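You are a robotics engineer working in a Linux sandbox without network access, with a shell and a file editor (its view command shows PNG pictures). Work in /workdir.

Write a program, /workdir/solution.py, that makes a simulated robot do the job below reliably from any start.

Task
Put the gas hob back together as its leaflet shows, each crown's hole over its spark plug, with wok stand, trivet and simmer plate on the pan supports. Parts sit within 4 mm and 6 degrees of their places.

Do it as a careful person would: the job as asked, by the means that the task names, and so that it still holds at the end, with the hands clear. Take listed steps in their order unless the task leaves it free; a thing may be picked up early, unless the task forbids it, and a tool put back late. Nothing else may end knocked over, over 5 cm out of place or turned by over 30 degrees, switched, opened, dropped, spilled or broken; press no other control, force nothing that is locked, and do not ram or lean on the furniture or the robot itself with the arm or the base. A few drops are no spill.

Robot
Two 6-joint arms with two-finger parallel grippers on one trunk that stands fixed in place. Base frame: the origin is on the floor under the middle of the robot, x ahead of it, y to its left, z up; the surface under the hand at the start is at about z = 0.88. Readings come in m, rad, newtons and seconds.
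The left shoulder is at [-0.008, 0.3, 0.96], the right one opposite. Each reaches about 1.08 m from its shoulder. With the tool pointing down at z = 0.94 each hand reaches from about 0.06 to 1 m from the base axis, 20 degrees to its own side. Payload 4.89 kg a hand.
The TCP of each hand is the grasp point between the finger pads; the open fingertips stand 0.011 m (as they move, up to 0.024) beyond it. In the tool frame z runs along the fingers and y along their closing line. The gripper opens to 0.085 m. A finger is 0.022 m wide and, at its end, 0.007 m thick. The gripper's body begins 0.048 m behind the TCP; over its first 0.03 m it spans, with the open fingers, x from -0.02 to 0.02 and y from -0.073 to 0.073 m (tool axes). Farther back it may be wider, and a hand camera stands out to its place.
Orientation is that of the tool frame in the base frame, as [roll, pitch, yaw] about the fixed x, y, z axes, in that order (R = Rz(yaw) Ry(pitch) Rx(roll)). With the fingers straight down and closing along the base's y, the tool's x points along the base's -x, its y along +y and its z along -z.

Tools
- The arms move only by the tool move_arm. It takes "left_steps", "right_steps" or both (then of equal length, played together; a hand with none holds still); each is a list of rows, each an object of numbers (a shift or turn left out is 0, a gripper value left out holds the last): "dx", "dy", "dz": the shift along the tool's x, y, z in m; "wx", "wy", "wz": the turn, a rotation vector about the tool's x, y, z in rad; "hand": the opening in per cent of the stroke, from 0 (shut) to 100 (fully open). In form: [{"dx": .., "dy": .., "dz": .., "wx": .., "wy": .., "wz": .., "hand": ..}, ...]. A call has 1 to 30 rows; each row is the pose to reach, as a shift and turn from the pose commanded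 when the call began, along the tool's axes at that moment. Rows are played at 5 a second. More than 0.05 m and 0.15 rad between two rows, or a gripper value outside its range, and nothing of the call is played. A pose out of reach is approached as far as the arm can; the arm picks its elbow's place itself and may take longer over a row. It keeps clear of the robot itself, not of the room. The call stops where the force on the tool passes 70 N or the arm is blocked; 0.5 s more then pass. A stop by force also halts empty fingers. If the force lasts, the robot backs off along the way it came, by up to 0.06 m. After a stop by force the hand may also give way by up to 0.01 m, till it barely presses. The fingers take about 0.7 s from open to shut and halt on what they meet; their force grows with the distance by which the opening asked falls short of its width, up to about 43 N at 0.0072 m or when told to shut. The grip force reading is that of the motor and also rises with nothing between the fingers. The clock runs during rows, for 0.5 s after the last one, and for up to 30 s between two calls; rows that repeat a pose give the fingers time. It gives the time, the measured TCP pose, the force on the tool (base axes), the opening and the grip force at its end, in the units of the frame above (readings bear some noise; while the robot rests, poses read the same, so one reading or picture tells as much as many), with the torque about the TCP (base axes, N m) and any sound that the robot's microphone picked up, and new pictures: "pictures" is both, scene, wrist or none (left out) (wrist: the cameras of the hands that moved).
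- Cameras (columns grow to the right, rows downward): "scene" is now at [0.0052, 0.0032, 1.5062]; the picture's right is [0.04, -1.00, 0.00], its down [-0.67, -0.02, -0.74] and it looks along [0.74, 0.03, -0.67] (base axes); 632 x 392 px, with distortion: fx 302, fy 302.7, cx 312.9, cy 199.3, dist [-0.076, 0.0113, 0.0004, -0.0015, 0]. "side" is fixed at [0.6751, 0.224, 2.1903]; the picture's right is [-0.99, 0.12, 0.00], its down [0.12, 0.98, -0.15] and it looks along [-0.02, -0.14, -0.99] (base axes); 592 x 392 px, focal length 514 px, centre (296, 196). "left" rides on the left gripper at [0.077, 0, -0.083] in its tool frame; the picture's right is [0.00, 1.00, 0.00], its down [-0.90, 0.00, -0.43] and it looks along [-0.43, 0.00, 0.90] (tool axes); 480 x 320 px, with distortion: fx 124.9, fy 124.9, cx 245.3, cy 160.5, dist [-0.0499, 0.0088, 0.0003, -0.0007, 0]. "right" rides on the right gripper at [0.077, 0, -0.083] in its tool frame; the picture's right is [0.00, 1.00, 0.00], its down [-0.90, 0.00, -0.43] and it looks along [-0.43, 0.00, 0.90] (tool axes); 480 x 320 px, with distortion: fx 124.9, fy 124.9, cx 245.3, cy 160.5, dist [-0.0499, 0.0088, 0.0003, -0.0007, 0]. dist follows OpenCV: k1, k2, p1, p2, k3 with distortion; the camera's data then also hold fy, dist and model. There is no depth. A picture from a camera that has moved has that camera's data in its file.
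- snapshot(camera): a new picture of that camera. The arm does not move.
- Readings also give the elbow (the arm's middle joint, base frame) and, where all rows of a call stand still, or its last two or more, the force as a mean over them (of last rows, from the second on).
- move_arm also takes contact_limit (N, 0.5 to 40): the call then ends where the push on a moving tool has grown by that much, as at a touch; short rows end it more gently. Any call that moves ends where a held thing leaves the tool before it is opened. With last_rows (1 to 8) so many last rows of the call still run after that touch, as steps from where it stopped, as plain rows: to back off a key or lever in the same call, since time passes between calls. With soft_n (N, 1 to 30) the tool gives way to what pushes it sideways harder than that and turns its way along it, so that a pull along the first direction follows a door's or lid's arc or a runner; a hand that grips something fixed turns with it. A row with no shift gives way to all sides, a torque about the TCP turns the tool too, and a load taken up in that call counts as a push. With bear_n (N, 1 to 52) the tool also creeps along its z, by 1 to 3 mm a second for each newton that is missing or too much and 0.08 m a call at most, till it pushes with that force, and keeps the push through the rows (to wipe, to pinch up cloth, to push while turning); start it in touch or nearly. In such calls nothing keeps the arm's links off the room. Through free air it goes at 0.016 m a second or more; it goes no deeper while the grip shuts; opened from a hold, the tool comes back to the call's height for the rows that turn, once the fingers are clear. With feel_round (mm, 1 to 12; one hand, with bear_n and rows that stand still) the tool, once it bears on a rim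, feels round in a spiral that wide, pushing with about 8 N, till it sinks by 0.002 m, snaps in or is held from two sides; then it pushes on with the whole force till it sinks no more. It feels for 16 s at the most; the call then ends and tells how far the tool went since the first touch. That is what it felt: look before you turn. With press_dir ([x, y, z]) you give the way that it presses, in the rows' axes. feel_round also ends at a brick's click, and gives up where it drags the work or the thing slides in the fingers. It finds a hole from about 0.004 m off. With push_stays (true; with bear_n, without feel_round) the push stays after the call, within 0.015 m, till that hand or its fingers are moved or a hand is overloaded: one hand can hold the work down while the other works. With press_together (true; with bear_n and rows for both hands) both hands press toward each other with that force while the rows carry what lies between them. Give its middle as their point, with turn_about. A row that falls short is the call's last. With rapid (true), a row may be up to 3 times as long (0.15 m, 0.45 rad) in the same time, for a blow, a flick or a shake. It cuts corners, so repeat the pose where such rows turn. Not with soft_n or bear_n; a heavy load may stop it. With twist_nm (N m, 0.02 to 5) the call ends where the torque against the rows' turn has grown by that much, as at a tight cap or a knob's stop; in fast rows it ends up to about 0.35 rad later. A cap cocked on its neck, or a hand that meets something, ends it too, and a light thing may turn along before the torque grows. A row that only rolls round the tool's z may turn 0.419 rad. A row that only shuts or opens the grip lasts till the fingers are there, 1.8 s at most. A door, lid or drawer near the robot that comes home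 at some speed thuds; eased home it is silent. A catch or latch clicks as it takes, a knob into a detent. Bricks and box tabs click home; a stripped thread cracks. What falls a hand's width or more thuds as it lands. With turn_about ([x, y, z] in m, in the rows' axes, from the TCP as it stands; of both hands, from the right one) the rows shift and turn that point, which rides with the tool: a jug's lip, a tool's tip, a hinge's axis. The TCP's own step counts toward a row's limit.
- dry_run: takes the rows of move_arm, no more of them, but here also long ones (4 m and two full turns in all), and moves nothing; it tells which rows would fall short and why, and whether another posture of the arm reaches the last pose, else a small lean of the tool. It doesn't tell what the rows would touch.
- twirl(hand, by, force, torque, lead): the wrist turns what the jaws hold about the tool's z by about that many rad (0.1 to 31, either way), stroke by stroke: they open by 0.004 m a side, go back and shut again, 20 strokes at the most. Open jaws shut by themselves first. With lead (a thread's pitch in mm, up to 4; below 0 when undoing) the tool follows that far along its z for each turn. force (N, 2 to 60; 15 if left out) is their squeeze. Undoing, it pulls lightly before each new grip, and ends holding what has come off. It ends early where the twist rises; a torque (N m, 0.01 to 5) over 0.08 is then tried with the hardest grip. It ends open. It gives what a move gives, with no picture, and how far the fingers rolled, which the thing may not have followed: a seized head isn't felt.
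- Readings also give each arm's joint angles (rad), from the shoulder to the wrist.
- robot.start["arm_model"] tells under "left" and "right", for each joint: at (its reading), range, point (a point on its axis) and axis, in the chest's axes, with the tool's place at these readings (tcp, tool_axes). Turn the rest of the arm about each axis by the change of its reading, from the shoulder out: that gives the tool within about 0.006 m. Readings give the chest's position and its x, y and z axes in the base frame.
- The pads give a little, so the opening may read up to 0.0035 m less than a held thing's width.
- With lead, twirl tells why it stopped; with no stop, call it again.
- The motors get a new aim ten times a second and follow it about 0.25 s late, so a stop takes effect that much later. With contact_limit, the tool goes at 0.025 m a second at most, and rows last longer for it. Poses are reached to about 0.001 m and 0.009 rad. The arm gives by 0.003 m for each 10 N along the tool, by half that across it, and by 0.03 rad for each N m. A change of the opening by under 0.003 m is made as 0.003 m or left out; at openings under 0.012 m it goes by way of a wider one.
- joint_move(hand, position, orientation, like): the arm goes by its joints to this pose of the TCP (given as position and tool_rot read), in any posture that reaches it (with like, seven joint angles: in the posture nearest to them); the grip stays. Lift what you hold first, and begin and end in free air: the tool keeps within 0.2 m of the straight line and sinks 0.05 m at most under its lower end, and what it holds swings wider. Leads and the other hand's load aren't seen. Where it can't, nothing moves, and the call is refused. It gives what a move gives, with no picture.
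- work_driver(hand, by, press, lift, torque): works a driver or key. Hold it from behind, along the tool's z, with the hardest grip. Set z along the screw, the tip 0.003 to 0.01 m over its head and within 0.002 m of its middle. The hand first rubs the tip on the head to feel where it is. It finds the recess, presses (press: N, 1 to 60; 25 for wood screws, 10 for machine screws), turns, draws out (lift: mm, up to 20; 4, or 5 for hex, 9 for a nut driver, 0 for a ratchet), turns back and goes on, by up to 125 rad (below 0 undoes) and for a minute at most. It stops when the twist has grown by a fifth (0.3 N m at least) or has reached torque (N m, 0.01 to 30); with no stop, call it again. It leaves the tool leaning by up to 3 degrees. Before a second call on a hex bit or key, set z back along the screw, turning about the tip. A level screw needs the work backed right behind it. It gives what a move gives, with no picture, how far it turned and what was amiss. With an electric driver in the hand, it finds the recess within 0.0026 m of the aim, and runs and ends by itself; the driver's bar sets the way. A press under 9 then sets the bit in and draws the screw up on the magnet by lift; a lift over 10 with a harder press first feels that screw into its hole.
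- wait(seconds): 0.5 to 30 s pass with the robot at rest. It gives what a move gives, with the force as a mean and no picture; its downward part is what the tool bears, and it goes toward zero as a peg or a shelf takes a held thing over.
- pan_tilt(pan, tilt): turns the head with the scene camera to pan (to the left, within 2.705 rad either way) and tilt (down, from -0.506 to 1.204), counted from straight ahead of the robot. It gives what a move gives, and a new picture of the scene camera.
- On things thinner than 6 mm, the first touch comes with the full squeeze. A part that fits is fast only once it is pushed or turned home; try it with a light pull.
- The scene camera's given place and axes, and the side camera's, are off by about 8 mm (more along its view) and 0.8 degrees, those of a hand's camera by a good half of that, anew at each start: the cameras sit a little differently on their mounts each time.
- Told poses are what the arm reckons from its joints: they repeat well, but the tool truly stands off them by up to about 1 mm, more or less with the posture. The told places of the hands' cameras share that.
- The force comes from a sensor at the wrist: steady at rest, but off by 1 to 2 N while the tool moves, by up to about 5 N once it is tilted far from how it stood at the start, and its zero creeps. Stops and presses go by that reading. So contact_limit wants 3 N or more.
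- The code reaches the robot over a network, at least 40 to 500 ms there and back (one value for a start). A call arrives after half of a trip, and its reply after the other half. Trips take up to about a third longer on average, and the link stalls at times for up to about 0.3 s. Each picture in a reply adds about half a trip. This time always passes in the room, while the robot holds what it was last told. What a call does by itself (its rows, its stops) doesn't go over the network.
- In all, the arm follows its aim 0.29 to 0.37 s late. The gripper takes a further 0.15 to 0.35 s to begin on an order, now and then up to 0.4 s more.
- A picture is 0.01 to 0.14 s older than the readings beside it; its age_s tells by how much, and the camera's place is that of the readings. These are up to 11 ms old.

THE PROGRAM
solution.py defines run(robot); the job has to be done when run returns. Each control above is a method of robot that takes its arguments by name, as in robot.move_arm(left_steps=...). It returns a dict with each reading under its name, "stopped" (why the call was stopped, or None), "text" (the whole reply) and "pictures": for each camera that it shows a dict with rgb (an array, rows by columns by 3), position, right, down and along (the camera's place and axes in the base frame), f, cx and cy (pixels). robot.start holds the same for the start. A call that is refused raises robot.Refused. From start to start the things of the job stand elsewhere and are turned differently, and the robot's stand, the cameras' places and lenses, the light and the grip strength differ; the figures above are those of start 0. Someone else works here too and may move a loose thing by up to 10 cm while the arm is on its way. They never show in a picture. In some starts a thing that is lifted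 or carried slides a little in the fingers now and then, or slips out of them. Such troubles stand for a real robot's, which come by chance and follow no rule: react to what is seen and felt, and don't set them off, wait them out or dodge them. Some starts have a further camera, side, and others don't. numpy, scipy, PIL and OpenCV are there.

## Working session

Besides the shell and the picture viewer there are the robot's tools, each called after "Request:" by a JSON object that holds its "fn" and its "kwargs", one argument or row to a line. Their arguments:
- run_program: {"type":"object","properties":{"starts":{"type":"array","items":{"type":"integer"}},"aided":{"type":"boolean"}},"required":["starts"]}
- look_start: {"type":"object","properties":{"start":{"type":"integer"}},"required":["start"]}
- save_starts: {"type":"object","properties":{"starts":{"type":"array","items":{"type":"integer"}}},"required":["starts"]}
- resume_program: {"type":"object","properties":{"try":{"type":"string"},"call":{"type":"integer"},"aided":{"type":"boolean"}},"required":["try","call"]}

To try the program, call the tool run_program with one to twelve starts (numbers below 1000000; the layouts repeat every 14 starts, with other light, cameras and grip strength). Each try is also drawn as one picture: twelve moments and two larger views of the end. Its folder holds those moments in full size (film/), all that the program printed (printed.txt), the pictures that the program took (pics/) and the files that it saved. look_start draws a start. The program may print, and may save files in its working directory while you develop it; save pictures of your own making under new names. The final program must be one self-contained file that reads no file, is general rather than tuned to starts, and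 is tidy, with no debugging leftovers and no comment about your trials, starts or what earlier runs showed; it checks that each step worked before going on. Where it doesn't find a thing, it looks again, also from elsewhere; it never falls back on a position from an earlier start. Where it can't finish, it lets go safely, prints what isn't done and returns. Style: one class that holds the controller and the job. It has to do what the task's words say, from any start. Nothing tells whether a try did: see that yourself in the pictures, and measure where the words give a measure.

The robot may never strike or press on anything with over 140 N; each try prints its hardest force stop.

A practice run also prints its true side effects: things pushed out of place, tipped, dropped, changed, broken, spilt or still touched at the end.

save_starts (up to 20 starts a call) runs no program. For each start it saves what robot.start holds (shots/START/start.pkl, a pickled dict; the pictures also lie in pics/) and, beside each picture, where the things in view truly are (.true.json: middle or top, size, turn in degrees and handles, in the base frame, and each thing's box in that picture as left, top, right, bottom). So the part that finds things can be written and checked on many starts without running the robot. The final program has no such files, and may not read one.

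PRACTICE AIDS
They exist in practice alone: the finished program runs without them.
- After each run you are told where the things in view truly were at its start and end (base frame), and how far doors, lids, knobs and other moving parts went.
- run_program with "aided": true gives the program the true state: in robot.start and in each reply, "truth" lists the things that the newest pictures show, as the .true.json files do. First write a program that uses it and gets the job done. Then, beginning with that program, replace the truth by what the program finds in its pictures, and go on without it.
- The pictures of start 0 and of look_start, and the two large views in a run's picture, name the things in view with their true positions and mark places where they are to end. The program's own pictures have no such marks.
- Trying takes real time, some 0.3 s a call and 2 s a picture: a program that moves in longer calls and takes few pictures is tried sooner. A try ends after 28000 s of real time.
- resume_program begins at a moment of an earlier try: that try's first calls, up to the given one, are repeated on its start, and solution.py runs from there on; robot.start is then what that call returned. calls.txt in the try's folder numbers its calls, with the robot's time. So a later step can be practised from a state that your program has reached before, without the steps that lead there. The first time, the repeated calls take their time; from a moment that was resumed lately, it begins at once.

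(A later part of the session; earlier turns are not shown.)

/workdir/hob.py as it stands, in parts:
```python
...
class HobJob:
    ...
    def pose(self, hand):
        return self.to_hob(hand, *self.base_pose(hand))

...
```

Request:
{"fn": "run_program", "kwargs": {
  "starts": [42,45,57,58,64,65,74,75,82],
  "aided": true
}}

```text
start 42: the program ran to its end; ended at 1124 s after 330 calls; force stops 0; side effects: none; picture: runs/042_start42/film.png
truly, at the start (base frame, m): medium burner crown middle [0.909, 0.172, 0.889], turned 86.0 degrees; medium burner cap middle [0.809, -0.062, 0.882], turned -90.0 degrees; wok burner crown middle [0.665, 0.255, 0.891], turned -98.0 degrees; wok centre cap middle [0.613, 0.06, 0.882], turned -90.0 degrees; wok burner ring middle [0.615, -0.028, 0.883], turned -90.0 degrees; large burner crown middle [0.795, 0.094, 0.889], turned -153.0 degrees; large burner cap middle [0.738, -0.013, 0.882], turned -90.0 degrees; small burner crown middle [0.536, 0.148, 0.89], turned -10.0 degrees; small burner cap middle [0.839, -0.002, 0.882], turned -90.0 degrees; left pan support middle [1.031, -0.28, 1.077], turned -89.0 degrees; right pan support middle [1.031, -0.56, 1.078], turned -90.0 degrees; wok stand middle [0.4, 0.252, 0.901], turned -77.0 degrees; brass trivet middle [0.454, 0.015, 0.888], turned -93.0 degrees; simmer plate middle [0.364, 0.103, 0.89], turned 133.0 degrees; hood fan switch middle [0.614, -0.326, 1.609], slid to 0.0 (shut 0.0, open 0.028)
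truly, at the end (base frame, m): 
truly, parts that move: hood fan switch slides from 0 (shut) to 28 (open) mm: 0 at the start, 0 to 0 on the way, 0 at the end; large burner knob turns from 0 (shut) to 270 (open) degrees: 0 at the start, 0 to 0 on the way, 0 at the end; small burner knob turns from 0 (shut) to 270 (open) degrees: 0 at the start, 0 to 0 on the way, 0 at the end; medium burner knob turns from 0 (shut) to 270 (open) degrees: 0 at the start, 0 to 0 on the way, 0 at the end; wok burner knob turns from 0 (shut) to 270 (open) degrees: 0 at the start, 0 to 0 on the way, 0 at the end; top pan unit pan drawer slides from 0 (shut) to 475 (open) mm: 0 at the start, 0 to 0 on the way, 0 at the end

    ~~~~~~~~~~^^^^^^^^^^^^
  File "/workdir/hob.py", line 1122, in carry
    self.take(part, way)
    ~~~~~~~~~^^^^^^^^^^^
  File "/workdir/devjob.py", line 31, in take
    s.note('take',w.hand,'cost',w.cost*1e3,'lean',np.degrees(np.arccos(min(1,-w.axes[2,2]))),'seen',part.place*1e3,part.angle/DEG,'to',w.goal*1e3,w.turn/DEG); return super().take(part,w)
                                                                                                                                                                      ~~~~~~~~~~~~^^^^^^^^
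  File "/workdir/hob.py", line 1055, in take
    raise RuntimeError(f'the fingers missed the {part.name}')
RuntimeError: the fingers missed the small crown

start 45: the program ran to its end; ended at 785 s after 239 calls; force stops 0; side effects: none; picture: runs/042_start45/film.png
truly, at the start (base frame, m): medium burner crown middle [0.918, 0.2, 0.889], turned -25.0 degrees; medium burner cap middle [0.809, 0.038, 0.882], turned -90.0 degrees; wok burner crown middle [0.577, 0.379, 0.891], turned -72.0 degrees; wok centre cap middle [0.574, 0.165, 0.882], turned -90.0 degrees; wok burner ring middle [0.577, 0.077, 0.883], turned -90.0 degrees; large burner crown middle [0.795, 0.193, 0.889], turned -153.0 degrees; large burner cap middle [0.722, 0.067, 0.882], turned -90.0 degrees; small burner crown middle [0.552, 0.238, 0.89], turned 2.0 degrees; small burner cap middle [0.839, 0.098, 0.882], turned -90.0 degrees; left pan support middle [1.031, -0.18, 1.077], turned -89.0 degrees; right pan support middle [1.031, -0.461, 1.078], turned -90.0 degrees; wok stand middle [0.361, 0.353, 0.901], turned -81.0 degrees; brass trivet middle [0.436, 0.096, 0.888], turned -91.0 degrees; simmer plate middle [0.351, 0.171, 0.89], turned 131.0 degrees; medium burner knob middle [0.533, -0.29, 0.896], turned to 0.0 degrees (shut 0.0, open 270.0); wok burner knob middle [0.533, -0.35, 0.896], turned to 0.0 degrees (shut 0.0, open 270.0)
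truly, at the end (base frame, m): medium burner crown middle [0.918, 0.2, 0.889], turned -25.0 degrees; medium burner cap middle [0.809, 0.038, 0.882], turned -90.0 degrees; wok burner crown middle [0.571, 0.353, 0.891], turned -84.0 degrees; wok centre cap middle [0.574, 0.165, 0.882], turned -90.0 degrees; wok burner ring middle [0.577, 0.077, 0.883], turned -90.0 degrees; large burner crown middle [0.795, 0.193, 0.889], turned -153.0 degrees; large burner cap middle [0.716, 0.067, 0.882], turned -90.0 degrees; small burner crown middle [0.495, 0.19, 0.89], turned -11.0 degrees; small burner cap middle [0.839, 0.098, 0.882], turned -90.0 degrees; left pan support middle [1.031, -0.18, 1.077], turned -89.0 degrees; right pan support middle [1.031, -0.461, 1.078], turned -90.0 degrees; wok stand middle [0.361, 0.353, 0.901], turned -81.0 degrees; brass trivet middle [0.436, 0.096, 0.888], turned -91.0 degrees; simmer plate middle [0.351, 0.171, 0.89], turned 131.0 degrees; soap bar middle [0.66, 0.243, 0.893], turned -36.0 degrees; large burner knob middle [0.533, -0.47, 0.896], turned to 0.0 degrees (shut 0.0, open 270.0)
truly, parts that move: medium burner knob turns from 0 (shut) to 270 (open) degrees: 0 at the start, 0 to 0 on the way, 0 at the end; wok burner knob turns from 0 (shut) to 270 (open) degrees: 0 at the start, 0 to 0 on the way, 0 at the end; large burner knob turns from 0 (shut) to 270 (open) degrees: 0 at the start, 0 to 0 on the way, 0 at the end; small burner knob turns from 0 (shut) to 270 (open) degrees: 0 at the start, 0 to 0 on the way, 0 at the end; top pan unit pan drawer slides from 0 (shut) to 475 (open) mm: 0 at the start, 0 to 0 on the way, 0 at the end
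       ~~~~~~~~~~~~~^^^^^^^^^^^^
  File "/workdir/hob.py", line 1023, in approach
    self.travel(way.hand, hover, part.tilt @ way.axes, part.hold.opening, pictures='wrist')
    ~~~~~~~~~~~^^^^^^^^^^^^^^^^^^^^^^^^^^^^^^^^^^^^^^^^^^^^^^^^^^^^^^^^^^^^^^^^^^^^^^^^^^^^
  File "/workdir/hob.py", line 729, in travel
    return self.follow(hand, np.vstack([p0, points, p]), turns[np.r_[0, :31, 30]], width, **options)
           ~~~~~~~~~~~^^^^^^^^^^^^^^^^^^^^^^^^^^^^^^^^^^^^^^^^^^^^^^^^^^^^^^^^^^^^^^^^^^^^^^^^^^^^^^
  File "/workdir/hob.py", line 380, in follow
    raise RuntimeError(stopped)
RuntimeError: stopped in row 7 (left hand): the arm was blocked; the commanded pose is now the measured one

start 57: the program ran to its end; ended at 1115 s after 354 calls; force stops 0; side effects: none; picture: runs/042_start57/film.png
truly, at the start (base frame, m): medium burner crown middle [0.914, 0.178, 0.889], turned 154.0 degrees; medium burner cap middle [0.809, -0.012, 0.882], turned -90.0 degrees; wok burner crown middle [0.673, 0.297, 0.891], turned -90.0 degrees; wok centre cap middle [0.518, 0.272, 0.882], turned 19.0 degrees; wok burner ring middle [0.589, 0.048, 0.883], turned 83.0 degrees; large burner crown middle [0.795, 0.143, 0.889], turned -153.0 degrees; large burner cap middle [0.738, 0.037, 0.882], turned -90.0 degrees; small burner crown middle [0.559, 0.171, 0.89], turned -27.0 degrees; small burner cap middle [0.839, 0.048, 0.882], turned -90.0 degrees; left pan support middle [1.031, -0.23, 1.077], turned -89.0 degrees; right pan support middle [1.031, -0.511, 1.078], turned -90.0 degrees; wok stand middle [0.352, 0.308, 0.901], turned -84.0 degrees; brass trivet middle [0.44, 0.048, 0.888], turned -90.0 degrees; simmer plate middle [0.359, 0.129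, 0.89], turned 142.0 degrees; hood fan switch middle [0.614, -0.276, 1.609], slid to 0.0 (shut 0.0, open 0.028); medium burner knob middle [0.533, -0.34, 0.896], turned to 0.0 degrees (shut 0.0, open 270.0)
truly, at the end (base frame, m): medium burner crown middle [0.856, -0.191, 0.9], turned -27.0 degrees; medium burner cap middle [0.856, -0.189, 0.91], turned -99.0 degrees; wok burner crown middle [0.656, -0.176, 0.904], turned -87.0 degrees; wok centre cap middle [0.655, -0.176, 0.916], turned 22.0 degrees; wok burner ring middle [0.656, -0.176, 0.916], turned 79.0 degrees; large burner crown middle [0.854, -0.501, 0.9], turned -21.0 degrees; large burner cap middle [0.852, -0.502, 0.91], turned -84.0 degrees; small burner crown middle [0.653, -0.502, 0.897], turned -16.0 degrees; small burner cap middle [0.654, -0.502, 0.908], turned -85.0 degrees; left pan support middle [1.031, -0.23, 1.077], turned -89.0 degrees; right pan support middle [1.031, -0.511, 1.078], turned -90.0 degrees; wok stand middle [0.352, 0.308, 0.901], turned -84.0 degrees; brass trivet middle [0.44, 0.048, 0.888], turned -90.0 degrees; simmer plate middle [0.359, 0.129, 0.89], turned 142.0 degrees; kettle base middle [0.781, -0.796, 0.891], turned -130.0 degrees; kettle middle [0.761, -0.82, 0.994], turned -130.0 degrees
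truly, parts that move: hood fan switch slides from 0 (shut) to 28 (open) mm: 0 at the start, 0 to 0 on the way, 0 at the end; medium burner knob turns from 0 (shut) to 270 (open) degrees: 0 at the start, 0 to 0 on the way, 0 at the end; large burner knob turns from 0 (shut) to 270 (open) degrees: 0 at the start, 0 to 0 on the way, 0 at the end; small burner knob turns from 0 (shut) to 270 (open) degrees: 0 at the start, 0 to 0 on the way, 0 at the end; wok burner knob turns from 0 (shut) to 270 (open) degrees: 0 at the start, 0 to 0 on the way, 0 at the end; top pan unit pan drawer slides from 0 (shut) to 475 (open) mm: 0 at the start, 0 to 0 on the way, 0 at the end; gas cock turns from 90 (shut) to 0 (open) degrees: 90 at the start, 90 to 90 on the way, 90 at the end; kettle switch turns from 0 (shut) to 14 (open) degrees: 0 at the start, 0 to 0 on the way, 0 at the end

start 58: the program ran to its end; ended at 1119 s after 388 calls; force stops 0; side effects: none; picture: runs/042_start58/film.png
truly, at the start (base frame, m): medium burner crown middle [0.91, 0.338, 0.889], turned -175.0 degrees; medium burner cap middle [0.827, 0.098, 0.882], turned -94.0 degrees; wok burner crown middle [0.65, 0.443, 0.891], turned -89.0 degrees; wok centre cap middle [0.54, 0.42, 0.882], turned 8.0 degrees; wok burner ring middle [0.615, 0.122, 0.883], turned -90.0 degrees; large burner crown middle [0.795, 0.243, 0.889], turned -153.0 degrees; large burner cap middle [0.738, 0.137, 0.882], turned -90.0 degrees; small burner crown middle [0.546, 0.322, 0.89], turned -12.0 degrees; small burner cap middle [0.938, 0.244, 0.882], turned -148.0 degrees; left pan support middle [1.031, -0.13, 1.077], turned -89.0 degrees; right pan support middle [1.031, -0.411, 1.078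], turned -90.0 degrees; wok stand middle [0.346, 0.406, 0.901], turned -80.0 degrees; brass trivet middle [0.47, 0.172, 0.888], turned -106.0 degrees; simmer plate middle [0.347, 0.233, 0.89], turned 135.0 degrees; medium burner knob middle [0.533, -0.24, 0.896], turned to 0.0 degrees (shut 0.0, open 270.0); soap bar middle [0.66, 0.293, 0.893], turned -36.0 degrees
truly, at the end (base frame, m): medium burner crown middle [0.856, -0.089, 0.9], turned -27.0 degrees; medium burner cap middle [0.856, -0.089, 0.91], turned -96.0 degrees; wok burner crown middle [0.656, -0.078, 0.904], turned -87.0 degrees; wok centre cap middle [0.655, -0.077, 0.916], turned 5.0 degrees; wok burner ring middle [0.655, -0.078, 0.916], turned -88.0 degrees; large burner crown middle [0.855, -0.403, 0.9], turned -21.0 degrees; large burner cap middle [0.738, 0.137, 0.882], turned -90.0 degrees; small burner crown middle [0.653, -0.402, 0.897], turned -16.0 degrees; small burner cap middle [0.653, -0.403, 0.908], turned -134.0 degrees; left pan support middle [1.031, -0.13, 1.077], turned -89.0 degrees; right pan support middle [1.031, -0.411, 1.078], turned -90.0 degrees; wok stand middle [0.346, 0.406, 0.901], turned -80.0 degrees; brass trivet middle [0.47, 0.172, 0.888], turned -106.0 degrees; simmer plate middle [0.347, 0.233, 0.89], turned 135.0 degrees; top pan unit pan drawer middle [0.725, -0.206, 0.756], slid to 0.0 (shut 0.0, open 0.475); dark wooden spoon middle [0.952, 0.113, 0.99], turned -163.0 degrees
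truly, parts that move: medium burner knob turns from 0 (shut) to 270 (open) degrees: 0 at the start, 0 to 0 on the way, 0 at the end; large burner knob turns from 0 (shut) to 270 (open) degrees: 0 at the start, 0 to 0 on the way, 0 at the end; small burner knob turns from 0 (shut) to 270 (open) degrees: 0 at the start, 0 to 0 on the way, 0 at the end; wok burner knob turns from 0 (shut) to 270 (open) degrees: 0 at the start, 0 to 0 on the way, 0 at the end; top pan unit pan drawer slides from 0 (shut) to 475 (open) mm: 0 at the start, 0 to 0 on the way, 0 at the end
                                              ~~~~~~~~~~~~~~~^^^^^^^^^^^
  File "/workdir/hob.py", line 1412, in attempt
    return step(thing)
  File "/workdir/hob.py", line 1135, in rescue
    (self.drag if part.after else self.nudge)(self.hand, part)
    ~~~~~~~~~~~~~~~~~~~~~~~~~~~~~~~~~~~~~~~~~^^^^^^^^^^^^^^^^^
  File "/workdir/hob.py", line 1229, in nudge
    p, R = self.hover(hand, poses, 0, (part.name,), .012, clear=part.goal[2] + .015)
           ~~~~~~~~~~^^^^^^^^^^^^^^^^^^^^^^^^^^^^^^^^^^^^^^^^^^^^^^^^^^^^^^^^^^^^^^^
  File "/workdir/hob.py", line 757, in hover
    raise RuntimeError(f'a pose is out of reach of the {hand} arm')
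RuntimeError: a pose is out of reach of the right arm

start 64: the program ran to its end; ended at 1089 s after 371 calls; force stops 0; side effects: none; picture: runs/042_start64/film.png
truly, at the start (base frame, m): medium burner crown middle [0.921, 0.173, 0.889], turned 114.0 degrees; medium burner cap middle [0.809, -0.062, 0.882], turned -90.0 degrees; wok burner crown middle [0.673, 0.247, 0.891], turned -90.0 degrees; wok centre cap middle [0.541, 0.272, 0.882], turned -73.0 degrees; wok burner ring middle [0.608, -0.02, 0.883], turned -92.0 degrees; large burner crown middle [0.808, 0.095, 0.889], turned -162.0 degrees; large burner cap middle [0.738, -0.013, 0.882], turned -90.0 degrees; small burner crown middle [0.531, 0.151, 0.89], turned 0.0 degrees; small burner cap middle [0.839, -0.002, 0.882], turned -90.0 degrees; left pan support middle [1.031, -0.28, 1.077], turned -89.0 degrees; right pan support middle [1.031, -0.561, 1.078], turned -90.0 degrees; wok stand middle [0.406, 0.244, 0.901], turned -92.0 degrees; brass trivet middle [0.44, 0.002, 0.888], turned -91.0 degrees; simmer plate middle [0.369, 0.091, 0.89], turned 134.0 degrees; hood fan switch middle [0.614, -0.326, 1.609], slid to 0.0 (shut 0.0, open 0.028)
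truly, at the end (base frame, m): medium burner crown middle [0.856, -0.24, 0.9], turned -28.0 degrees; medium burner cap middle [0.856, -0.239, 0.91], turned -88.0 degrees; wok burner crown middle [0.656, -0.226, 0.904], turned -88.0 degrees; wok centre cap middle [0.656, -0.225, 0.915], turned -75.0 degrees; wok burner ring middle [0.656, -0.226, 0.916], turned -103.0 degrees; large burner crown middle [0.854, -0.551, 0.9], turned -22.0 degrees; large burner cap middle [0.853, -0.552, 0.91], turned -85.0 degrees; small burner crown middle [0.653, -0.552, 0.897], turned -16.0 degrees; small burner cap middle [0.654, -0.552, 0.908], turned -90.0 degrees; left pan support middle [1.031, -0.28, 1.077], turned -89.0 degrees; right pan support middle [1.031, -0.561, 1.078], turned -90.0 degrees; wok stand middle [0.406, 0.244, 0.901], turned -92.0 degrees; brass trivet middle [0.44, 0.002, 0.888], turned -91.0 degrees; simmer plate middle [0.369, 0.091, 0.89], turned 134.0 degrees; kettle base middle [0.781, -0.846, 0.891], turned -130.0 degrees; kettle middle [0.761, -0.87, 0.994], turned -130.0 degrees
truly, parts that move: hood fan switch slides from 0 (shut) to 28 (open) mm: 0 at the start, 0 to 0 on the way, 0 at the end; large burner knob turns from 0 (shut) to 270 (open) degrees: 0 at the start, 0 to 0 on the way, 0 at the end; small burner knob turns from 0 (shut) to 270 (open) degrees: 0 at the start, 0 to 0 on the way, 0 at the end; medium burner knob turns from 0 (shut) to 270 (open) degrees: 0 at the start, 0 to 0 on the way, 0 at the end; wok burner knob turns from 0 (shut) to 270 (open) degrees: 0 at the start, 0 to 0 on the way, 0 at the end; top pan unit pan drawer slides from 0 (shut) to 475 (open) mm: 0 at the start, 0 to 0 on the way, 0 at the end; gas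 cock turns from 90 (shut) to 0 (open) degrees: 90 at the start, 90 to 90 on the way, 90 at the end

start 65: the program ran to its end; ended at 961 s after 330 calls; force stops 0; side effects: none; picture: runs/042_start65/film.png
truly, at the start (base frame, m): medium burner crown middle [0.897, -0.476, 0.889], turned 47.0 degrees; medium burner cap middle [0.705, -0.51, 0.882], turned -135.0 degrees; wok burner crown middle [0.849, -0.168, 0.891], turned -136.0 degrees; wok centre cap middle [0.764, -0.09, 0.882], turned 25.0 degrees; wok burner ring middle [0.592, -0.349, 0.883], turned -135.0 degrees; large burner crown middle [0.808, -0.393, 0.889], turned 158.0 degrees; large burner cap middle [0.689, -0.425, 0.882], turned -135.0 degrees; small burner crown middle [0.658, -0.22, 0.89], turned -43.0 degrees; small burner cap middle [0.769, -0.488, 0.882], turned -135.0 degrees; left pan support middle [0.708, -0.821, 1.077], turned -134.0 degrees; right pan support middle [0.509, -1.019, 1.078], turned -135.0 degrees; wok stand middle [0.622, 0.031, 0.901], turned -136.0 degrees; brass trivet middle [0.518, -0.21, 0.888], turned -139.0 degrees; simmer plate middle [0.519, -0.093, 0.89], turned 108.0 degrees; hood fan switch middle [0.38, -0.558, 1.609], slid to 0.0 (shut 0.0, open 0.028); hood light switch middle [0.31, -0.629, 1.609], slid to 0.0 (shut 0.0, open 0.028)
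truly, at the end (base frame, m): medium burner crown middle [0.613, -0.668, 0.9], turned -73.0 degrees; medium burner cap middle [0.613, -0.669, 0.91], turned -134.0 degrees; wok burner crown middle [0.48, -0.516, 0.904], turned -134.0 degrees; wok centre cap middle [0.48, -0.515, 0.915], turned 22.0 degrees; wok burner ring middle [0.48, -0.515, 0.916], turned -134.0 degrees; large burner crown middle [0.39, -0.889, 0.9], turned -63.0 degrees; large burner cap middle [0.392, -0.889, 0.91], turned -134.0 degrees; small burner crown middle [0.249, -0.748, 0.897], turned -61.0 degrees; small burner cap middle [0.25, -0.748, 0.908], turned -131.0 degrees; left pan support middle [0.708, -0.821, 1.077], turned -134.0 degrees; right pan support middle [0.509, -1.019, 1.078], turned -135.0 degrees; wok stand middle [0.622, 0.031, 0.901], turned -136.0 degrees; brass trivet middle [0.518, -0.21, 0.888], turned -139.0 degrees; simmer plate middle [0.519, -0.093, 0.89], turned 108.0 degrees; kettle base middle [0.131, -1.045, 0.891], turned -175.0 degrees; kettle middle [0.1, -1.048, 0.994], turned -175.0 degrees
truly, parts that move: hood fan switch slides from 0 (shut) to 28 (open) mm: 0 at the start, 0 to 0 on the way, 0 at the end; hood light switch slides from 0 (shut) to 28 (open) mm: 0 at the start, 0 to 0 on the way, 0 at the end; medium burner knob turns from 0 (shut) to 270 (open) degrees: 0 at the start, 0 to 0 on the way, 0 at the end; wok burner knob turns from 0 (shut) to 270 (open) degrees: 0 at the start, 0 to 0 on the way, 0 at the end; top pan unit pan drawer slides from 0 (shut) to 475 (open) mm: 0 at the start, 0 to 0 on the way, 0 at the end; large burner knob turns from 0 (shut) to 270 (open) degrees: 0 at the start, 0 to 0 on the way, 0 at the end; small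 burner knob turns from 0 (shut) to 270 (open) degrees: 0 at the start, 0 to 0 on the way, 0 at the end; gas cock turns from 90 (shut) to 0 (open) degrees: 90 at the start, 90 to 90 on the way, 90 at the end

start 74: the program ran to its end; ended at 611 s after 201 calls; force stops 0; side effects: none; picture: runs/042_start74/film.png
truly, at the start (base frame, m): medium burner crown middle [0.887, 0.215, 0.889], turned 175.0 degrees; medium burner cap middle [0.809, 0.038, 0.882], turned -90.0 degrees; wok burner crown middle [0.673, 0.347, 0.891], turned -90.0 degrees; wok centre cap middle [0.557, 0.308, 0.882], turned 149.0 degrees; wok burner ring middle [0.605, 0.082, 0.883], turned -93.0 degrees; large burner crown middle [0.795, 0.193, 0.889], turned -153.0 degrees; large burner cap middle [0.738, 0.087, 0.882], turned -90.0 degrees; small burner crown middle [0.544, 0.223, 0.89], turned 8.0 degrees; small burner cap middle [0.839, 0.098, 0.882], turned -90.0 degrees; left pan support middle [1.031, -0.18, 1.077], turned -89.0 degrees; right pan support middle [1.031, -0.461, 1.078], turned -90.0 degrees; wok stand middle [0.407, 0.341, 0.901], turned -84.0 degrees; brass trivet middle [0.453, 0.117, 0.888], turned -77.0 degrees; simmer plate middle [0.359, 0.192, 0.89], turned 132.0 degrees; soap bar middle [0.66, 0.243, 0.893], turned -36.0 degrees; medium burner knob middle [0.533, -0.29, 0.896], turned to 0.0 degrees (shut 0.0, open 270.0)
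truly, at the end (base frame, m): medium burner crown middle [0.887, 0.215, 0.889], turned 175.0 degrees; medium burner cap middle [0.809, 0.038, 0.882], turned -90.0 degrees; wok burner crown middle [0.673, 0.347, 0.891], turned -90.0 degrees; wok centre cap middle [0.557, 0.308, 0.882], turned 149.0 degrees; wok burner ring middle [0.616, 0.104, 0.883], turned -99.0 degrees; large burner crown middle [0.795, 0.193, 0.889], turned -153.0 degrees; large burner cap middle [0.738, 0.087, 0.882], turned -90.0 degrees; small burner crown middle [0.544, 0.223, 0.89], turned 8.0 degrees; small burner cap middle [0.839, 0.098, 0.882], turned -90.0 degrees; left pan support middle [0.744, -0.126, 0.909], turned -101.0 degrees; right pan support middle [0.755, -0.452, 0.907], turned -90.0 degrees; wok stand middle [0.639, -0.068, 0.949], turned -111.0 degrees; brass trivet middle [0.655, -0.453, 0.933], turned -90.0 degrees; simmer plate middle [0.845, -0.443, 0.934], turned -89.0 degrees; kettle middle [0.761, -0.77, 0.994], turned -130.0 degrees; kettle base middle [0.781, -0.746, 0.891], turned -130.0 degrees
truly, parts that move: medium burner knob turns from 0 (shut) to 270 (open) degrees: 0 at the start, 0 to 0 on the way, -0 at the end; wok burner knob turns from 0 (shut) to 270 (open) degrees: 0 at the start, 0 to 0 on the way, 0 at the end; top pan unit pan drawer slides from 0 (shut) to 475 (open) mm: 0 at the start, 0 to 0 on the way, 0 at the end; large burner knob turns from 0 (shut) to 270 (open) degrees: 0 at the start, 0 to 0 on the way, 0 at the end; small burner knob turns from 0 (shut) to 270 (open) degrees: 0 at the start, 0 to 0 on the way, 0 at the end; gas cock turns from 90 (shut) to 0 (open) degrees: 90 at the start, 90 to 90 on the way, 90 at the end

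start 75: the program ran to its end; ended at 602 s after 205 calls; force stops 0; side effects: none; picture: runs/042_start75/film.png
truly, at the start (base frame, m): medium burner crown middle [0.918, 0.26, 0.889], turned 97.0 degrees; medium burner cap middle [0.809, 0.088, 0.882], turned -90.0 degrees; wok burner crown middle [0.651, 0.408, 0.891], turned -82.0 degrees; wok centre cap middle [0.613, 0.21, 0.882], turned -90.0 degrees; wok burner ring middle [0.615, 0.122, 0.883], turned -90.0 degrees; large burner crown middle [0.795, 0.243, 0.889], turned -153.0 degrees; large burner cap middle [0.738, 0.137, 0.882], turned -90.0 degrees; small burner crown middle [0.545, 0.292, 0.89], turned -4.0 degrees; small burner cap middle [0.839, 0.148, 0.882], turned -90.0 degrees; left pan support middle [1.031, -0.13, 1.077], turned -89.0 degrees; right pan support middle [1.031, -0.411, 1.078], turned -90.0 degrees; wok stand middle [0.477, 0.415, 0.901], turned -88.0 degrees; brass trivet middle [0.46, 0.176, 0.888], turned -78.0 degrees; simmer plate middle [0.367, 0.281, 0.89], turned 146.0 degrees; medium burner knob middle [0.533, -0.24, 0.896], turned to 0.0 degrees (shut 0.0, open 270.0); wok burner knob middle [0.533, -0.3, 0.896], turned to 0.0 degrees (shut 0.0, open 270.0)
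truly, at the end (base frame, m): medium burner crown middle [0.918, 0.26, 0.889], turned 97.0 degrees; medium burner cap middle [0.809, 0.088, 0.882], turned -90.0 degrees; wok burner crown middle [0.651, 0.408, 0.891], turned -82.0 degrees; wok centre cap middle [0.613, 0.21, 0.882], turned -90.0 degrees; wok burner ring middle [0.615, 0.122, 0.883], turned -90.0 degrees; large burner crown middle [0.795, 0.243, 0.889], turned -153.0 degrees; large burner cap middle [0.738, 0.137, 0.882], turned -90.0 degrees; small burner crown middle [0.545, 0.292, 0.89], turned -4.0 degrees; small burner cap middle [0.839, 0.148, 0.882], turned -90.0 degrees; left pan support middle [0.755, -0.12, 0.909], turned -91.0 degrees; right pan support middle [0.755, -0.403, 0.907], turned -90.0 degrees; wok stand middle [0.657, -0.071, 0.947], turned 89.0 degrees; brass trivet middle [0.654, -0.402, 0.933], turned -89.0 degrees; simmer plate middle [0.845, -0.394, 0.934], turned -89.0 degrees; kettle lid middle [0.78, -0.699, 1.095], turned to -0.0 degrees (shut 0.0, open 82.0); kettle switch middle [0.672, -0.677, 0.918], turned to 0.0 degrees (shut 0.0, open 14.0)
truly, parts that move: medium burner knob turns from 0 (shut) to 270 (open) degrees: 0 at the start, 0 to 0 on the way, 0 at the end; wok burner knob turns from 0 (shut) to 270 (open) degrees: 0 at the start, 0 to 0 on the way, 0 at the end; top pan unit pan drawer slides from 0 (shut) to 475 (open) mm: 0 at the start, 0 to 0 on the way, 0 at the end; large burner knob turns from 0 (shut) to 270 (open) degrees: 0 at the start, 0 to 0 on the way, 0 at the end; small burner knob turns from 0 (shut) to 270 (open) degrees: 0 at the start, 0 to 0 on the way, 0 at the end; gas cock turns from 90 (shut) to 0 (open) degrees: 90 at the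 start, 90 to 90 on the way, 90 at the end; kettle lid turns from 0 (shut) to 82 (open) degrees: -0 at the start, -0 to -0 on the way, -0 at the end; kettle switch turns from 0 (shut) to 14 (open) degrees: 0 at the start, 0 to 0 on the way, 0 at the end

start 82: the program ran to its end; ended at 499 s after 166 calls; force stops 0; side effects: none; picture: runs/042_start82/film.png
truly, at the start (base frame, m): medium burner crown middle [0.921, -0.469, 0.889], turned -113.0 degrees; medium burner cap middle [0.705, -0.51, 0.882], turned -135.0 degrees; wok burner crown middle [0.827, -0.195, 0.891], turned -135.0 degrees; wok centre cap middle [0.744, -0.087, 0.882], turned 145.0 degrees; wok burner ring middle [0.592, -0.348, 0.883], turned -135.0 degrees; large burner crown middle [0.805, -0.39, 0.889], turned 162.0 degrees; large burner cap middle [0.689, -0.425, 0.882], turned -135.0 degrees; small burner crown middle [0.671, -0.176, 0.89], turned -30.0 degrees; small burner cap middle [0.769, -0.488, 0.882], turned -135.0 degrees; left pan support middle [0.709, -0.821, 1.077], turned -134.0 degrees; right pan support middle [0.51, -1.019, 1.078], turned -135.0 degrees; wok stand middle [0.638, 0.007, 0.901], turned -132.0 degrees; brass trivet middle [0.528, -0.208, 0.888], turned -129.0 degrees; simmer plate middle [0.511, -0.095, 0.89], turned 87.0 degrees; medium burner knob middle [0.278, -0.547, 0.896], turned to 0.0 degrees (shut 0.0, open 270.0); grease filter middle [0.556, -0.617, 1.547], turned -135.0 degrees
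truly, at the end (base frame, m): medium burner crown middle [0.921, -0.469, 0.889], turned -113.0 degrees; medium burner cap middle [0.705, -0.51, 0.882], turned -135.0 degrees; wok burner crown middle [0.827, -0.195, 0.891], turned -135.0 degrees; wok centre cap middle [0.744, -0.087, 0.882], turned 145.0 degrees; wok burner ring middle [0.592, -0.348, 0.883], turned -135.0 degrees; large burner crown middle [0.805, -0.39, 0.889], turned 162.0 degrees; large burner cap middle [0.689, -0.425, 0.882], turned -135.0 degrees; small burner crown middle [0.671, -0.176, 0.89], turned -30.0 degrees; small burner cap middle [0.769, -0.488, 0.882], turned -135.0 degrees; left pan support middle [0.52, -0.619, 0.909], turned -136.0 degrees; right pan support middle [0.32, -0.818, 0.907], turned -135.0 degrees; wok stand middle [0.655, -0.012, 0.901], turned -138.0 degrees; brass trivet middle [0.277, -0.523, 0.899], turned -100.0 degrees; simmer plate middle [0.511, -0.095, 0.89], turned 87.0 degrees; medium burner knob middle [0.278, -0.547, 0.896], turned to 0.2 degrees (shut 0.0, open 270.0); wok burner knob middle [0.236, -0.589, 0.896], turned to 0.0 degrees (shut 0.0, open 270.0)
truly, parts that move: medium burner knob turns from 0 (shut) to 270 (open) degrees: 0 at the start, 0 to 0.2 on the way, 0.2 at the end; wok burner knob turns from 0 (shut) to 270 (open) degrees: 0 at the start, 0 to 0 on the way, 0 at the end; top pan unit pan drawer slides from 0 (shut) to 475 (open) mm: 0 at the start, 0 to 0 on the way, 0 at the end; large burner knob turns from 0 (shut) to 270 (open) degrees: 0 at the start, 0 to 0 on the way, 0 at the end; small burner knob turns from 0 (shut) to 270 (open) degrees: 0 at the start, 0 to 0 on the way, 0 at the end; gas cock turns from 90 (shut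) to 0 (open) degrees: 90 at the start, 90 to 90 on the way, 90 at the end; kettle lid turns from 0 (shut) to 82 (open) degrees: -0 at the start, -0 to -0 on the way, -0 at the end
line 1138, in rescue
    self.carry(part, view)
    ~~~~~~~~~~^^^^^^^^^^^^
  File "/workdir/hob.py", line 1121, in carry
    way = self.way = self.approach(part, view)
                     ~~~~~~~~~~~~~^^^^^^^^^^^^
  File "/workdir/hob.py", line 1023, in approach
    self.travel(way.hand, hover, part.tilt @ way.axes, part.hold.opening, pictures='wrist')
    ~~~~~~~~~~~^^^^^^^^^^^^^^^^^^^^^^^^^^^^^^^^^^^^^^^^^^^^^^^^^^^^^^^^^^^^^^^^^^^^^^^^^^^^
  File "/workdir/hob.py", line 709, in travel
    swing = self.swing(hand, p, R0, R)
  File "/workdir/hob.py", line 358, in swing
    raise RuntimeError(f'a pose is out of reach of the {hand} arm')
RuntimeError: a pose is out of reach of the right arm
```

```bash
cd /workdir
cat > rep2.py <<'E'
"compact log: rep2.py RUN START [t0 t1] [all]"
import sys,re
L=open(f'/workdir/runs/{int(sys.argv[1]):03d}_start{sys.argv[2]}/log.txt').read().splitlines()
a,b=(int(sys.argv[3]),int(sys.argv[4])) if len(sys.argv)>4 else (0,1e9); last=None
for l in L:
    if not a<=int(l.split()[0])<=b or '## real' in l: continue
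    if 'all' in sys.argv or '##' in l and '## take' not in l and '## cal' not in l:
        l=re.sub(r'(\d)\.\d(?=[ )])',r'\1',l.replace('## ','')) if 'all' not in sys.argv else l.replace('## ','')
        l=re.sub(r'; the commanded pose.*?one| \((right|left) hand\)','',l); print(l[:170])
E
python rep2.py 42 42 | head -34; echo; python rep2.py 42 45 | head -24
```

```text
42 CARRY wok crown (-65 645 0) | (-65 645 11) y-98 t0
78 TROUBLE TEST drop | (-108 350 17) y-92 t0
83 CARRY wok crown (-82 306 0) | (-108 350 17) y-92 t0
96 hunt 0.59 (-108 350 6) (0 -0 0) 27.00 from (-82 306 0) | (-108 350 17) y-92 t0
127 CARRY small crown (-194 538 0) | (-194 538 10) y-10 t0
203 TROUBLE TEST drop | (-64 -123 20) y37 t180
208 CARRY small crown (-79 -106 5) | (-64 -123 20) y37 t180
219 hunt 0.54 (-65 -122 5) (2 2 0) 37.50 from (-79 -106 5) | (-64 -123 20) y37 t180
254 CARRY large crown (64 484 0) | (64 484 9) y-153 t0
285 in hand 0.30 (-0 0 0) 0.93 | (64 484 29) y-153 t2
291 TROUBLE TEST drop | (87 45 15) y-66 t0
295 CARRY large crown (111 -6 5) | (87 45 15) y-66 t0
307 hunt 0.68 (88 45 6) (0 -1 0) 294.00 from (111 -6 5) | (87 45 15) y-66 t0
343 CARRY wok crown (-130 645 0) | (-130 645 11) y-93 t0
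387 check wok crown 0.48 (0 0) 119.43 | (-75 164 24) y-87 t0
387 CARRY small crown (-370 360 0) | (-370 360 10) y37 t180
407 hunt 0.39 (-369 363 -0) (15 -2 0) 265.50 from (-370 360 0) | (-370 360 10) y37 t180
424 TROUBLE the fingers missed the small crown | (-370 361 30) y37 t180
428 CARRY small crown (-370 360 0) | -
440 hunt 0.42 (-369 358 2) (-2 -14 0) 168.00 from (-370 360 0) | -
480 hunt 0.36 (-276 423 4) (-31 -1 0) 174.00 from (-280 360 0) | -
495 TROUBLE something is in the way of the fingers | -
500 CARRY small crown (-276 423 4) | -
512 hunt 0.41 (-346 360 32) (-7 -4 0) 34.50 from (-276 423 4) | -
532 TROUBLE the fingers missed the small crown | -
536 CARRY small crown (-346 361 0) | -
548 hunt 0.33 (-332 403 54) (-14 31 0) 27.00 from (-346 361 0) | -
567 TROUBLE the fingers missed the small crown | -
571 CARRY small crown (-330 404 0) | -
583 hunt 0.49 (-373 358 2) (-2 2 0) 232.50 from (-330 404 0) | -
607 CARRY large crown (-205 510 0) | -
634 TROUBLE the fingers missed the large crown | -
638 CARRY large crown (-201 506 0) | -
649 hunt 0.61 (-201 506 1) (0 -0 0) 292.50 from (-201 506 0) | -

38 CARRY wok crown (-153 669 0) | (-153 669 11) y-72 t0
70 TROUBLE TEST drop | (-78 295 22) y-83 t5
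75 CARRY wok crown (-72 241 5) | (-78 295 22) y-83 t5
86 hunt 0.71 (-78 294 11) (-6 -1 0) 36.00 from (-72 241 5) | (-78 295 22) y-83 t5
116 CARRY small crown (-178 528 0) | (-178 528 10) y2 t0
182 TROUBLE TEST drop | (-66 -98 19) y-10 t173
186 CARRY small crown (-80 -71 5) | (-66 -98 19) y-10 t173
197 hunt 0.52 (-66 -98 4) (-3 1 0) 348.00 from (-80 -71 5) | (-66 -98 19) y-10 t173
233 CARRY small crown (-235 480 0) | (-235 480 10) y-11 t180
251 hunt 0.37 (-238 480 -0) (2 15 0) 346.50 from (-235 480 0) | (-235 480 10) y-11 t180
282 WRONG 0.39 (84 -72 41) | (-235 480 10) y-11 t180
282 hunt 1 (-239 478 4) (82 -144 -0) 289.50 from (-145 480 0) | (-235 480 10) y-11 t180
282 TROUBLE no arm can get at the small crown | (-235 480 10) y-11 t180
289 CARRY small crown (-239 478 4) | (-235 480 10) y-11 t180
300 hunt 0.39 (-238 480 0) (1 13 0) 346.50 from (-239 478 4) | (-235 480 10) y-11 t180
331 WRONG 0.42 (83 -73 40) | (-235 480 10) y-11 t180
331 hunt 1 (-239 478 5) (90 -147 -0) 292.50 from (-149 478 4) | (-235 480 10) y-11 t180
352 hunt 0.33 (-235 483 1) (13 1 0) 45.00 from (-239 478 5) | (-235 480 10) y-11 t180
390 WRONG 0.35 (81 -25 -2) | (-235 480 10) y-11 t180
390 hunt 1 (-239 481 4) (76 -147 -0) 54.00 from (-149 478 5) | (-235 480 10) y-11 t180
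390 TROUBLE no arm can get at the small crown | (-235 480 10) y-11 t180
397 CARRY small crown (-239 481 4) | (-235 480 10) y-11 t180
404 WRONG 0.48 (65 -63 61) | (-235 480 10) y-11 t180
404 hunt 1 (-235 478 -0) (-83 137 0) 145.50 from (-239 481 4) | (-235 480 10) y-11 t180
```

```bash
cd /workdir && for s in 57 58 64 65 74 75 82; do echo "== $s"; python rep2.py 42 $s | grep -E "hunt|TROUBLE|WRONG" | sed 's/ from ([^)]*)//' | awk '{k=$2$3$4$5$6; if(k!=p)print; p=k}' | grep -v "TEST" | head -11; done; grep -a -n "blocked" runs/042_start45/log.txt | head -1 | cut -c1-150
```

```text
== 57
211 TROUBLE the large crown has slipped out | (39 344 14) y-110 t0
227 WRONG 0.22 (64 -519 8) | (39 344 14) y-110 t0
227 hunt 1 (39 343 5) (0 0 0) 0.00 | (39 344 14) y-110 t0
460 hunt 0.68 (-100 288 6) (-7 -0 0) 0.00 | (-100 291 11) y80 t7
538 hunt 0.75 (101 273 5) (-3 0 0) 0.00 | (101 274 8) y-99 t0
620 hunt 0.50 (-46 -1 8) (-4 -3 0) 0.00 | (-46 -2 8) y-85 t0
735 WRONG 0.44 (-2 -133 24) | (-66 286 8) y22 t0
735 hunt 1 (-66 286 3) (-2 -2 0) 0.00 | (-66 286 8) y22 t0
884 TROUBLE the wok cap does not sit right | (-75 164 36) y22 t0
898 hunt 0.81 (-75 164 30) (-1 1 0) 0.00 | (-75 164 36) y22 t0
1018 TROUBLE the large cap does not sit right | (125 -181 31) y-95 t3
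== 58
410 hunt 0.49 (-98 233 27) (-19 -4 0) 0.00 | (-99 234 29) y-88 t18
480 hunt 1.10 (94 335 -2) (0 -0 0) 0.00 | (94 335 2) y-96 t0
571 WRONG 0.48 (-16 -95 18) | (-70 259 13) y3 t13
571 hunt 1 (-70 260 11) (-6 -1 0) 0.00 | (-70 259 13) y3 t13
634 TROUBLE the wok cap does not sit right | (-75 163 36) y5 t3
648 hunt 0.78 (-75 163 31) (-3 0 0) 0.00 | (-75 163 36) y5 t3
735 WRONG 0.71 (2 -57 7) | (-80 -105 11) y-136 t6
735 hunt 1 (-80 -105 9) (-7 -4 0) 0.00 | (-80 -105 11) y-136 t6
783 WRONG 0.47 (46 451 52) | (-74 -102 11) y-134 t6
783 hunt 1 (-74 -102 7) (6 0 0) 0.00 | (-74 -102 11) y-134 t6
889 TROUBLE the medium cap does not sit right | (125 150 30) y-96 t0
== 64
310 TROUBLE stopped in row 6: the held thing left the tool | (14 479 9) y115 t0
325 hunt 0.70 (14 478 0) (0 0 0) 115.50 | (14 479 9) y115 t0
376 TROUBLE the wok ring has been moved | (-121 449 3) y-91 t0
414 hunt 0.81 (78 326 -2) (0 -0 0) 0.00 | (78 327 2) y-88 t0
460 hunt 0.40 (-54 -34 6) (-1 -1 0) 0.00 | (-54 -35 8) y-88 t0
513 TROUBLE stopped in row 6: the held thing left the tool | (-121 449 3) y-91 t0
527 hunt 0.89 (-121 448 -1) (0 0 0) 0.00 | (-121 449 3) y-91 t0
582 hunt 0.86 (-203 465 1) (-1 -5 0) 0.00 | (-204 466 6) y-90 t7
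632 TROUBLE the right arm fell short | (-163 76 53) y-90 t7
689 hunt 0.44 (-94 222 30) (-18 -5 0) 0.00 | (-94 223 31) y-104 t20
703 TROUBLE the fingers missed the wok ring | (-102 227 30) y-105 t19
== 65
198 TROUBLE the fingers missed the large crown | (68 484 9) y203 t0
210 hunt 0.62 (69 483 0) (0 0 0) 202.50 | (68 484 9) y203 t0
234 TROUBLE the fingers missed the large crown | (68 484 9) y203 t0
246 hunt 0.60 (69 483 0) (0 -0 0) 202.50 | (68 484 9) y203 t0
269 TROUBLE the fingers missed the large crown | (68 484 9) y203 t0
281 hunt 0.61 (69 484 0) (0 -0 0) 202.50 | (68 484 9) y203 t0
305 TROUBLE the fingers missed the large crown | (67 485 9) y202 t0
317 hunt 0.61 (68 484 0) (0 -0 0) 202.50 | (67 485 9) y202 t0
340 TROUBLE the fingers missed the large crown | (67 485 9) y203 t0
353 hunt 0.61 (68 484 0) (-0 -0 0) 202.50 | (67 485 9) y203 t0
437 hunt 0.57 (-82 187 34) (-0 0 0) 0.00 | (-81 188 37) y-90 t2
== 74
292 hunt 0.41 (-178 407 11) (-0 4 0) 3.00 | (-176 408 33) y-87 t4
367 hunt 0.85 (-186 -60 22) (2 2 0) 27.00 | (-186 -60 29) y-62 t3
444 hunt 0.74 (27 44 25) (2 8 0) 186.00 | (17 44 36) y-37 t11
== 75
307 hunt 0.74 (-157 205 19) (-3 -10 0) 18.00 | (-161 207 40) y-73 t10
380 hunt 0.92 (-130 -106 17) (1 5 0) 85.50 | (-129 -108 23) y-94 t6
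454 hunt 0.70 (31 20 27) (-4 7 0) 187.50 | (21 19 38) y-38 t11
== 82
310 hunt 0.39 (-168 439 11) (-6 6 0) 88.50 | (-165 441 32) y-92 t8
380 TROUBLE the right arm fell short | (-214 16 19) y-55 t13
421 hunt 0.81 (-213 15 11) (-1 -12 0) 36.00 | (-214 16 19) y-55 t13
428 TROUBLE the right arm fell short | (-214 16 19) y-55 t13
443 hunt 0.85 (-213 15 12) (-0 -13 0) 36.00 | (-214 16 19) y-55 t13
443 TROUBLE a pose is out of reach of the right arm | (-214 16 19) y-55 t13
462 hunt 0.88 (-213 15 12) (-0 -13 0) 36.00 | (-214 16 19) y-55 t13
462 TROUBLE a pose is out of reach of the right arm | (-214 16 19) y-55 t13
480 hunt 0.89 (-213 15 12) (-0 -13 0) 36.00 | (-214 16 19) y-55 t13
480 TROUBLE a pose is out of reach of the right arm | (-214 16 19) y-55 t13
499 hunt 0.88 (-213 15 12) (-0 -13 0) 36.00 | (-214 16 19) y-55 t13
264:652 l rescue/approach/travel (-245.6 479.1 178.2) dz175.4 w57.3 F(2 -1 -2) (-235.5 480.0 10.0) y-11 t180 stopped in row 13 (left hand): the arm wa
```

```bash
cd /workdir && python rep2.py 42 74 | grep -v hunt | cut -c1-130 | head -32; python rep2.py 42 82 365 445 all | grep -v "look_at\|hunt/" | cut -c1-150 | head -14
```

```text
35 CARRY left pan support  | (300 110 197) y-89 t104
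43 leaning 0.63 (336 111 390) 14.53 | (300 110 197) y-89 t104
76 pinch (35 114 0) (-0 -0 -1) | (34 115 32) y-90 t1
88 pinch (34 114 0) (-0 0 -1) | (34 115 32) y-90 t1
100 CARRY right pan support  | (299 -172 198) y-87 t104
111 leaning 0.66 (331 -170 392) 13.50 | (299 -172 198) y-87 t104
142 pinch (38 -166 0) (-0 -0 0) | (38 -170 29) y-90 t1
154 pinch (38 -167 0) (-0 -0 0) | (38 -167 29) y-90 t1
175 pinch (23 -162 0) (0 0 -0) | (24 -162 27) y-90 t1
187 pinch (23 -162 0) (-0 -0 -0) | (24 -162 27) y-90 t1
190 CARRY left pan support (24 126 0) | (25 127 29) y-91 t0
199 pinch (24 126 0) (-0 0 -0) | (25 127 29) y-91 t0
212 pinch (24 126 0) (0 0 -0) | (25 127 29) y-91 t0
231 pinch (24 120 0) (0 0 0) | (24 120 29) y-91 t0
244 pinch (24 120 0) (0 0 0) | (24 120 29) y-91 t0
248 CARRY wok stand (-323 631 0) | (-323 631 21) y-84 t0
277 TROUBLE TEST drop | (-176 408 33) y-87 t4
281 CARRY wok stand (-176 359 0) | (-176 408 33) y-87 t4
326 CARRY trivet (-277 407 0) | (-277 407 8) y-77 t0
352 TROUBLE TEST drop | (-186 -60 29) y-62 t3
356 CARRY trivet (-171 -70 5) | (-186 -60 29) y-62 t3
400 CARRY simmer plate (-384 482 0) | (-371 482 10) y132 t0
430 TROUBLE TEST drop | (17 44 36) y-37 t11
434 CARRY simmer plate (40 -23 5) | (17 44 36) y-37 t11
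480 CARRY wok stand (-295 645 0) | (-294 645 21) y-88 t0
525 check wok stand 0.51 (-0 0) 0.43 | (-73 171 67) y-91 t0
525 CARRY trivet (-265 390 0) | (-264 391 8) y-63 t0
565 check trivet 0.42 (0 -0) 0.00 | (-75 -163 53) y-90 t1
565 CARRY simmer plate (-355 495 0) | (-366 493 10) y-38 t0
610 check simmer plate 0.27 (-0 -0) -0.07 | (114 -153 54) y-89 t1
370 r put/travel (-148.3 -42.9 99.1) dz2.1 w20.7 F(-0 0 -1) (-214.5 16.4 19.0) y-55 t13 
370 TROUBLE TEST drop | (-214.5 16.4 19.0) y-55 t13
371 r recover (-148.3 -42.9 99.1) dz0.0 w27.9 F(-0 1 -1) (-214.5 16.4 19.0) y-55 t13 
374 r recover/slip_off (-148.2 -42.7 129.7) dz0.6 w27.9 F(-0 0 -1) (-214.5 16.4 19.0) y-55 t13 
374 CARRY trivet (-205.7 -6.5 5.0) | (-214.5 16.4 19.0) y-55 t13
380 TROUBLE the right arm fell short | (-214.5 16.4 19.0) y-55 t13
381 r recover (-269.1 53.7 99.0) dz0.0 w85.1 F(-0 -0 -1) (-214.5 16.4 19.0) y-55 t13 
384 r recover/slip_off (-269.5 53.7 128.8) dz-0.2 w85.1 F(-0 0 -1) (-214.5 16.4 19.0) y-55 t13 
384 CARRY trivet (-205.7 -6.5 5.0) | (-214.5 16.4 19.0) y-55 t13
390 TROUBLE the right arm fell short | (-214.5 16.4 19.0) y-55 t13
391 r recover (-271.6 64.0 111.7) dz0.0 w85.1 F(-1 0 -1) (-214.5 16.4 19.0) y-55 t13 
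394 r recover/slip_off (-271.6 63.9 129.6) dz-0.4 w85.1 F(-1 1 -1) (-214.5 16.4 19.0) y-55 t13 
394 CARRY trivet (-205.7 -6.5 5.0) | (-214.5 16.4 19.0) y-55 t13
399 TROUBLE the right arm fell short | (-214.5 16.4 19.0) y-55 t13
```

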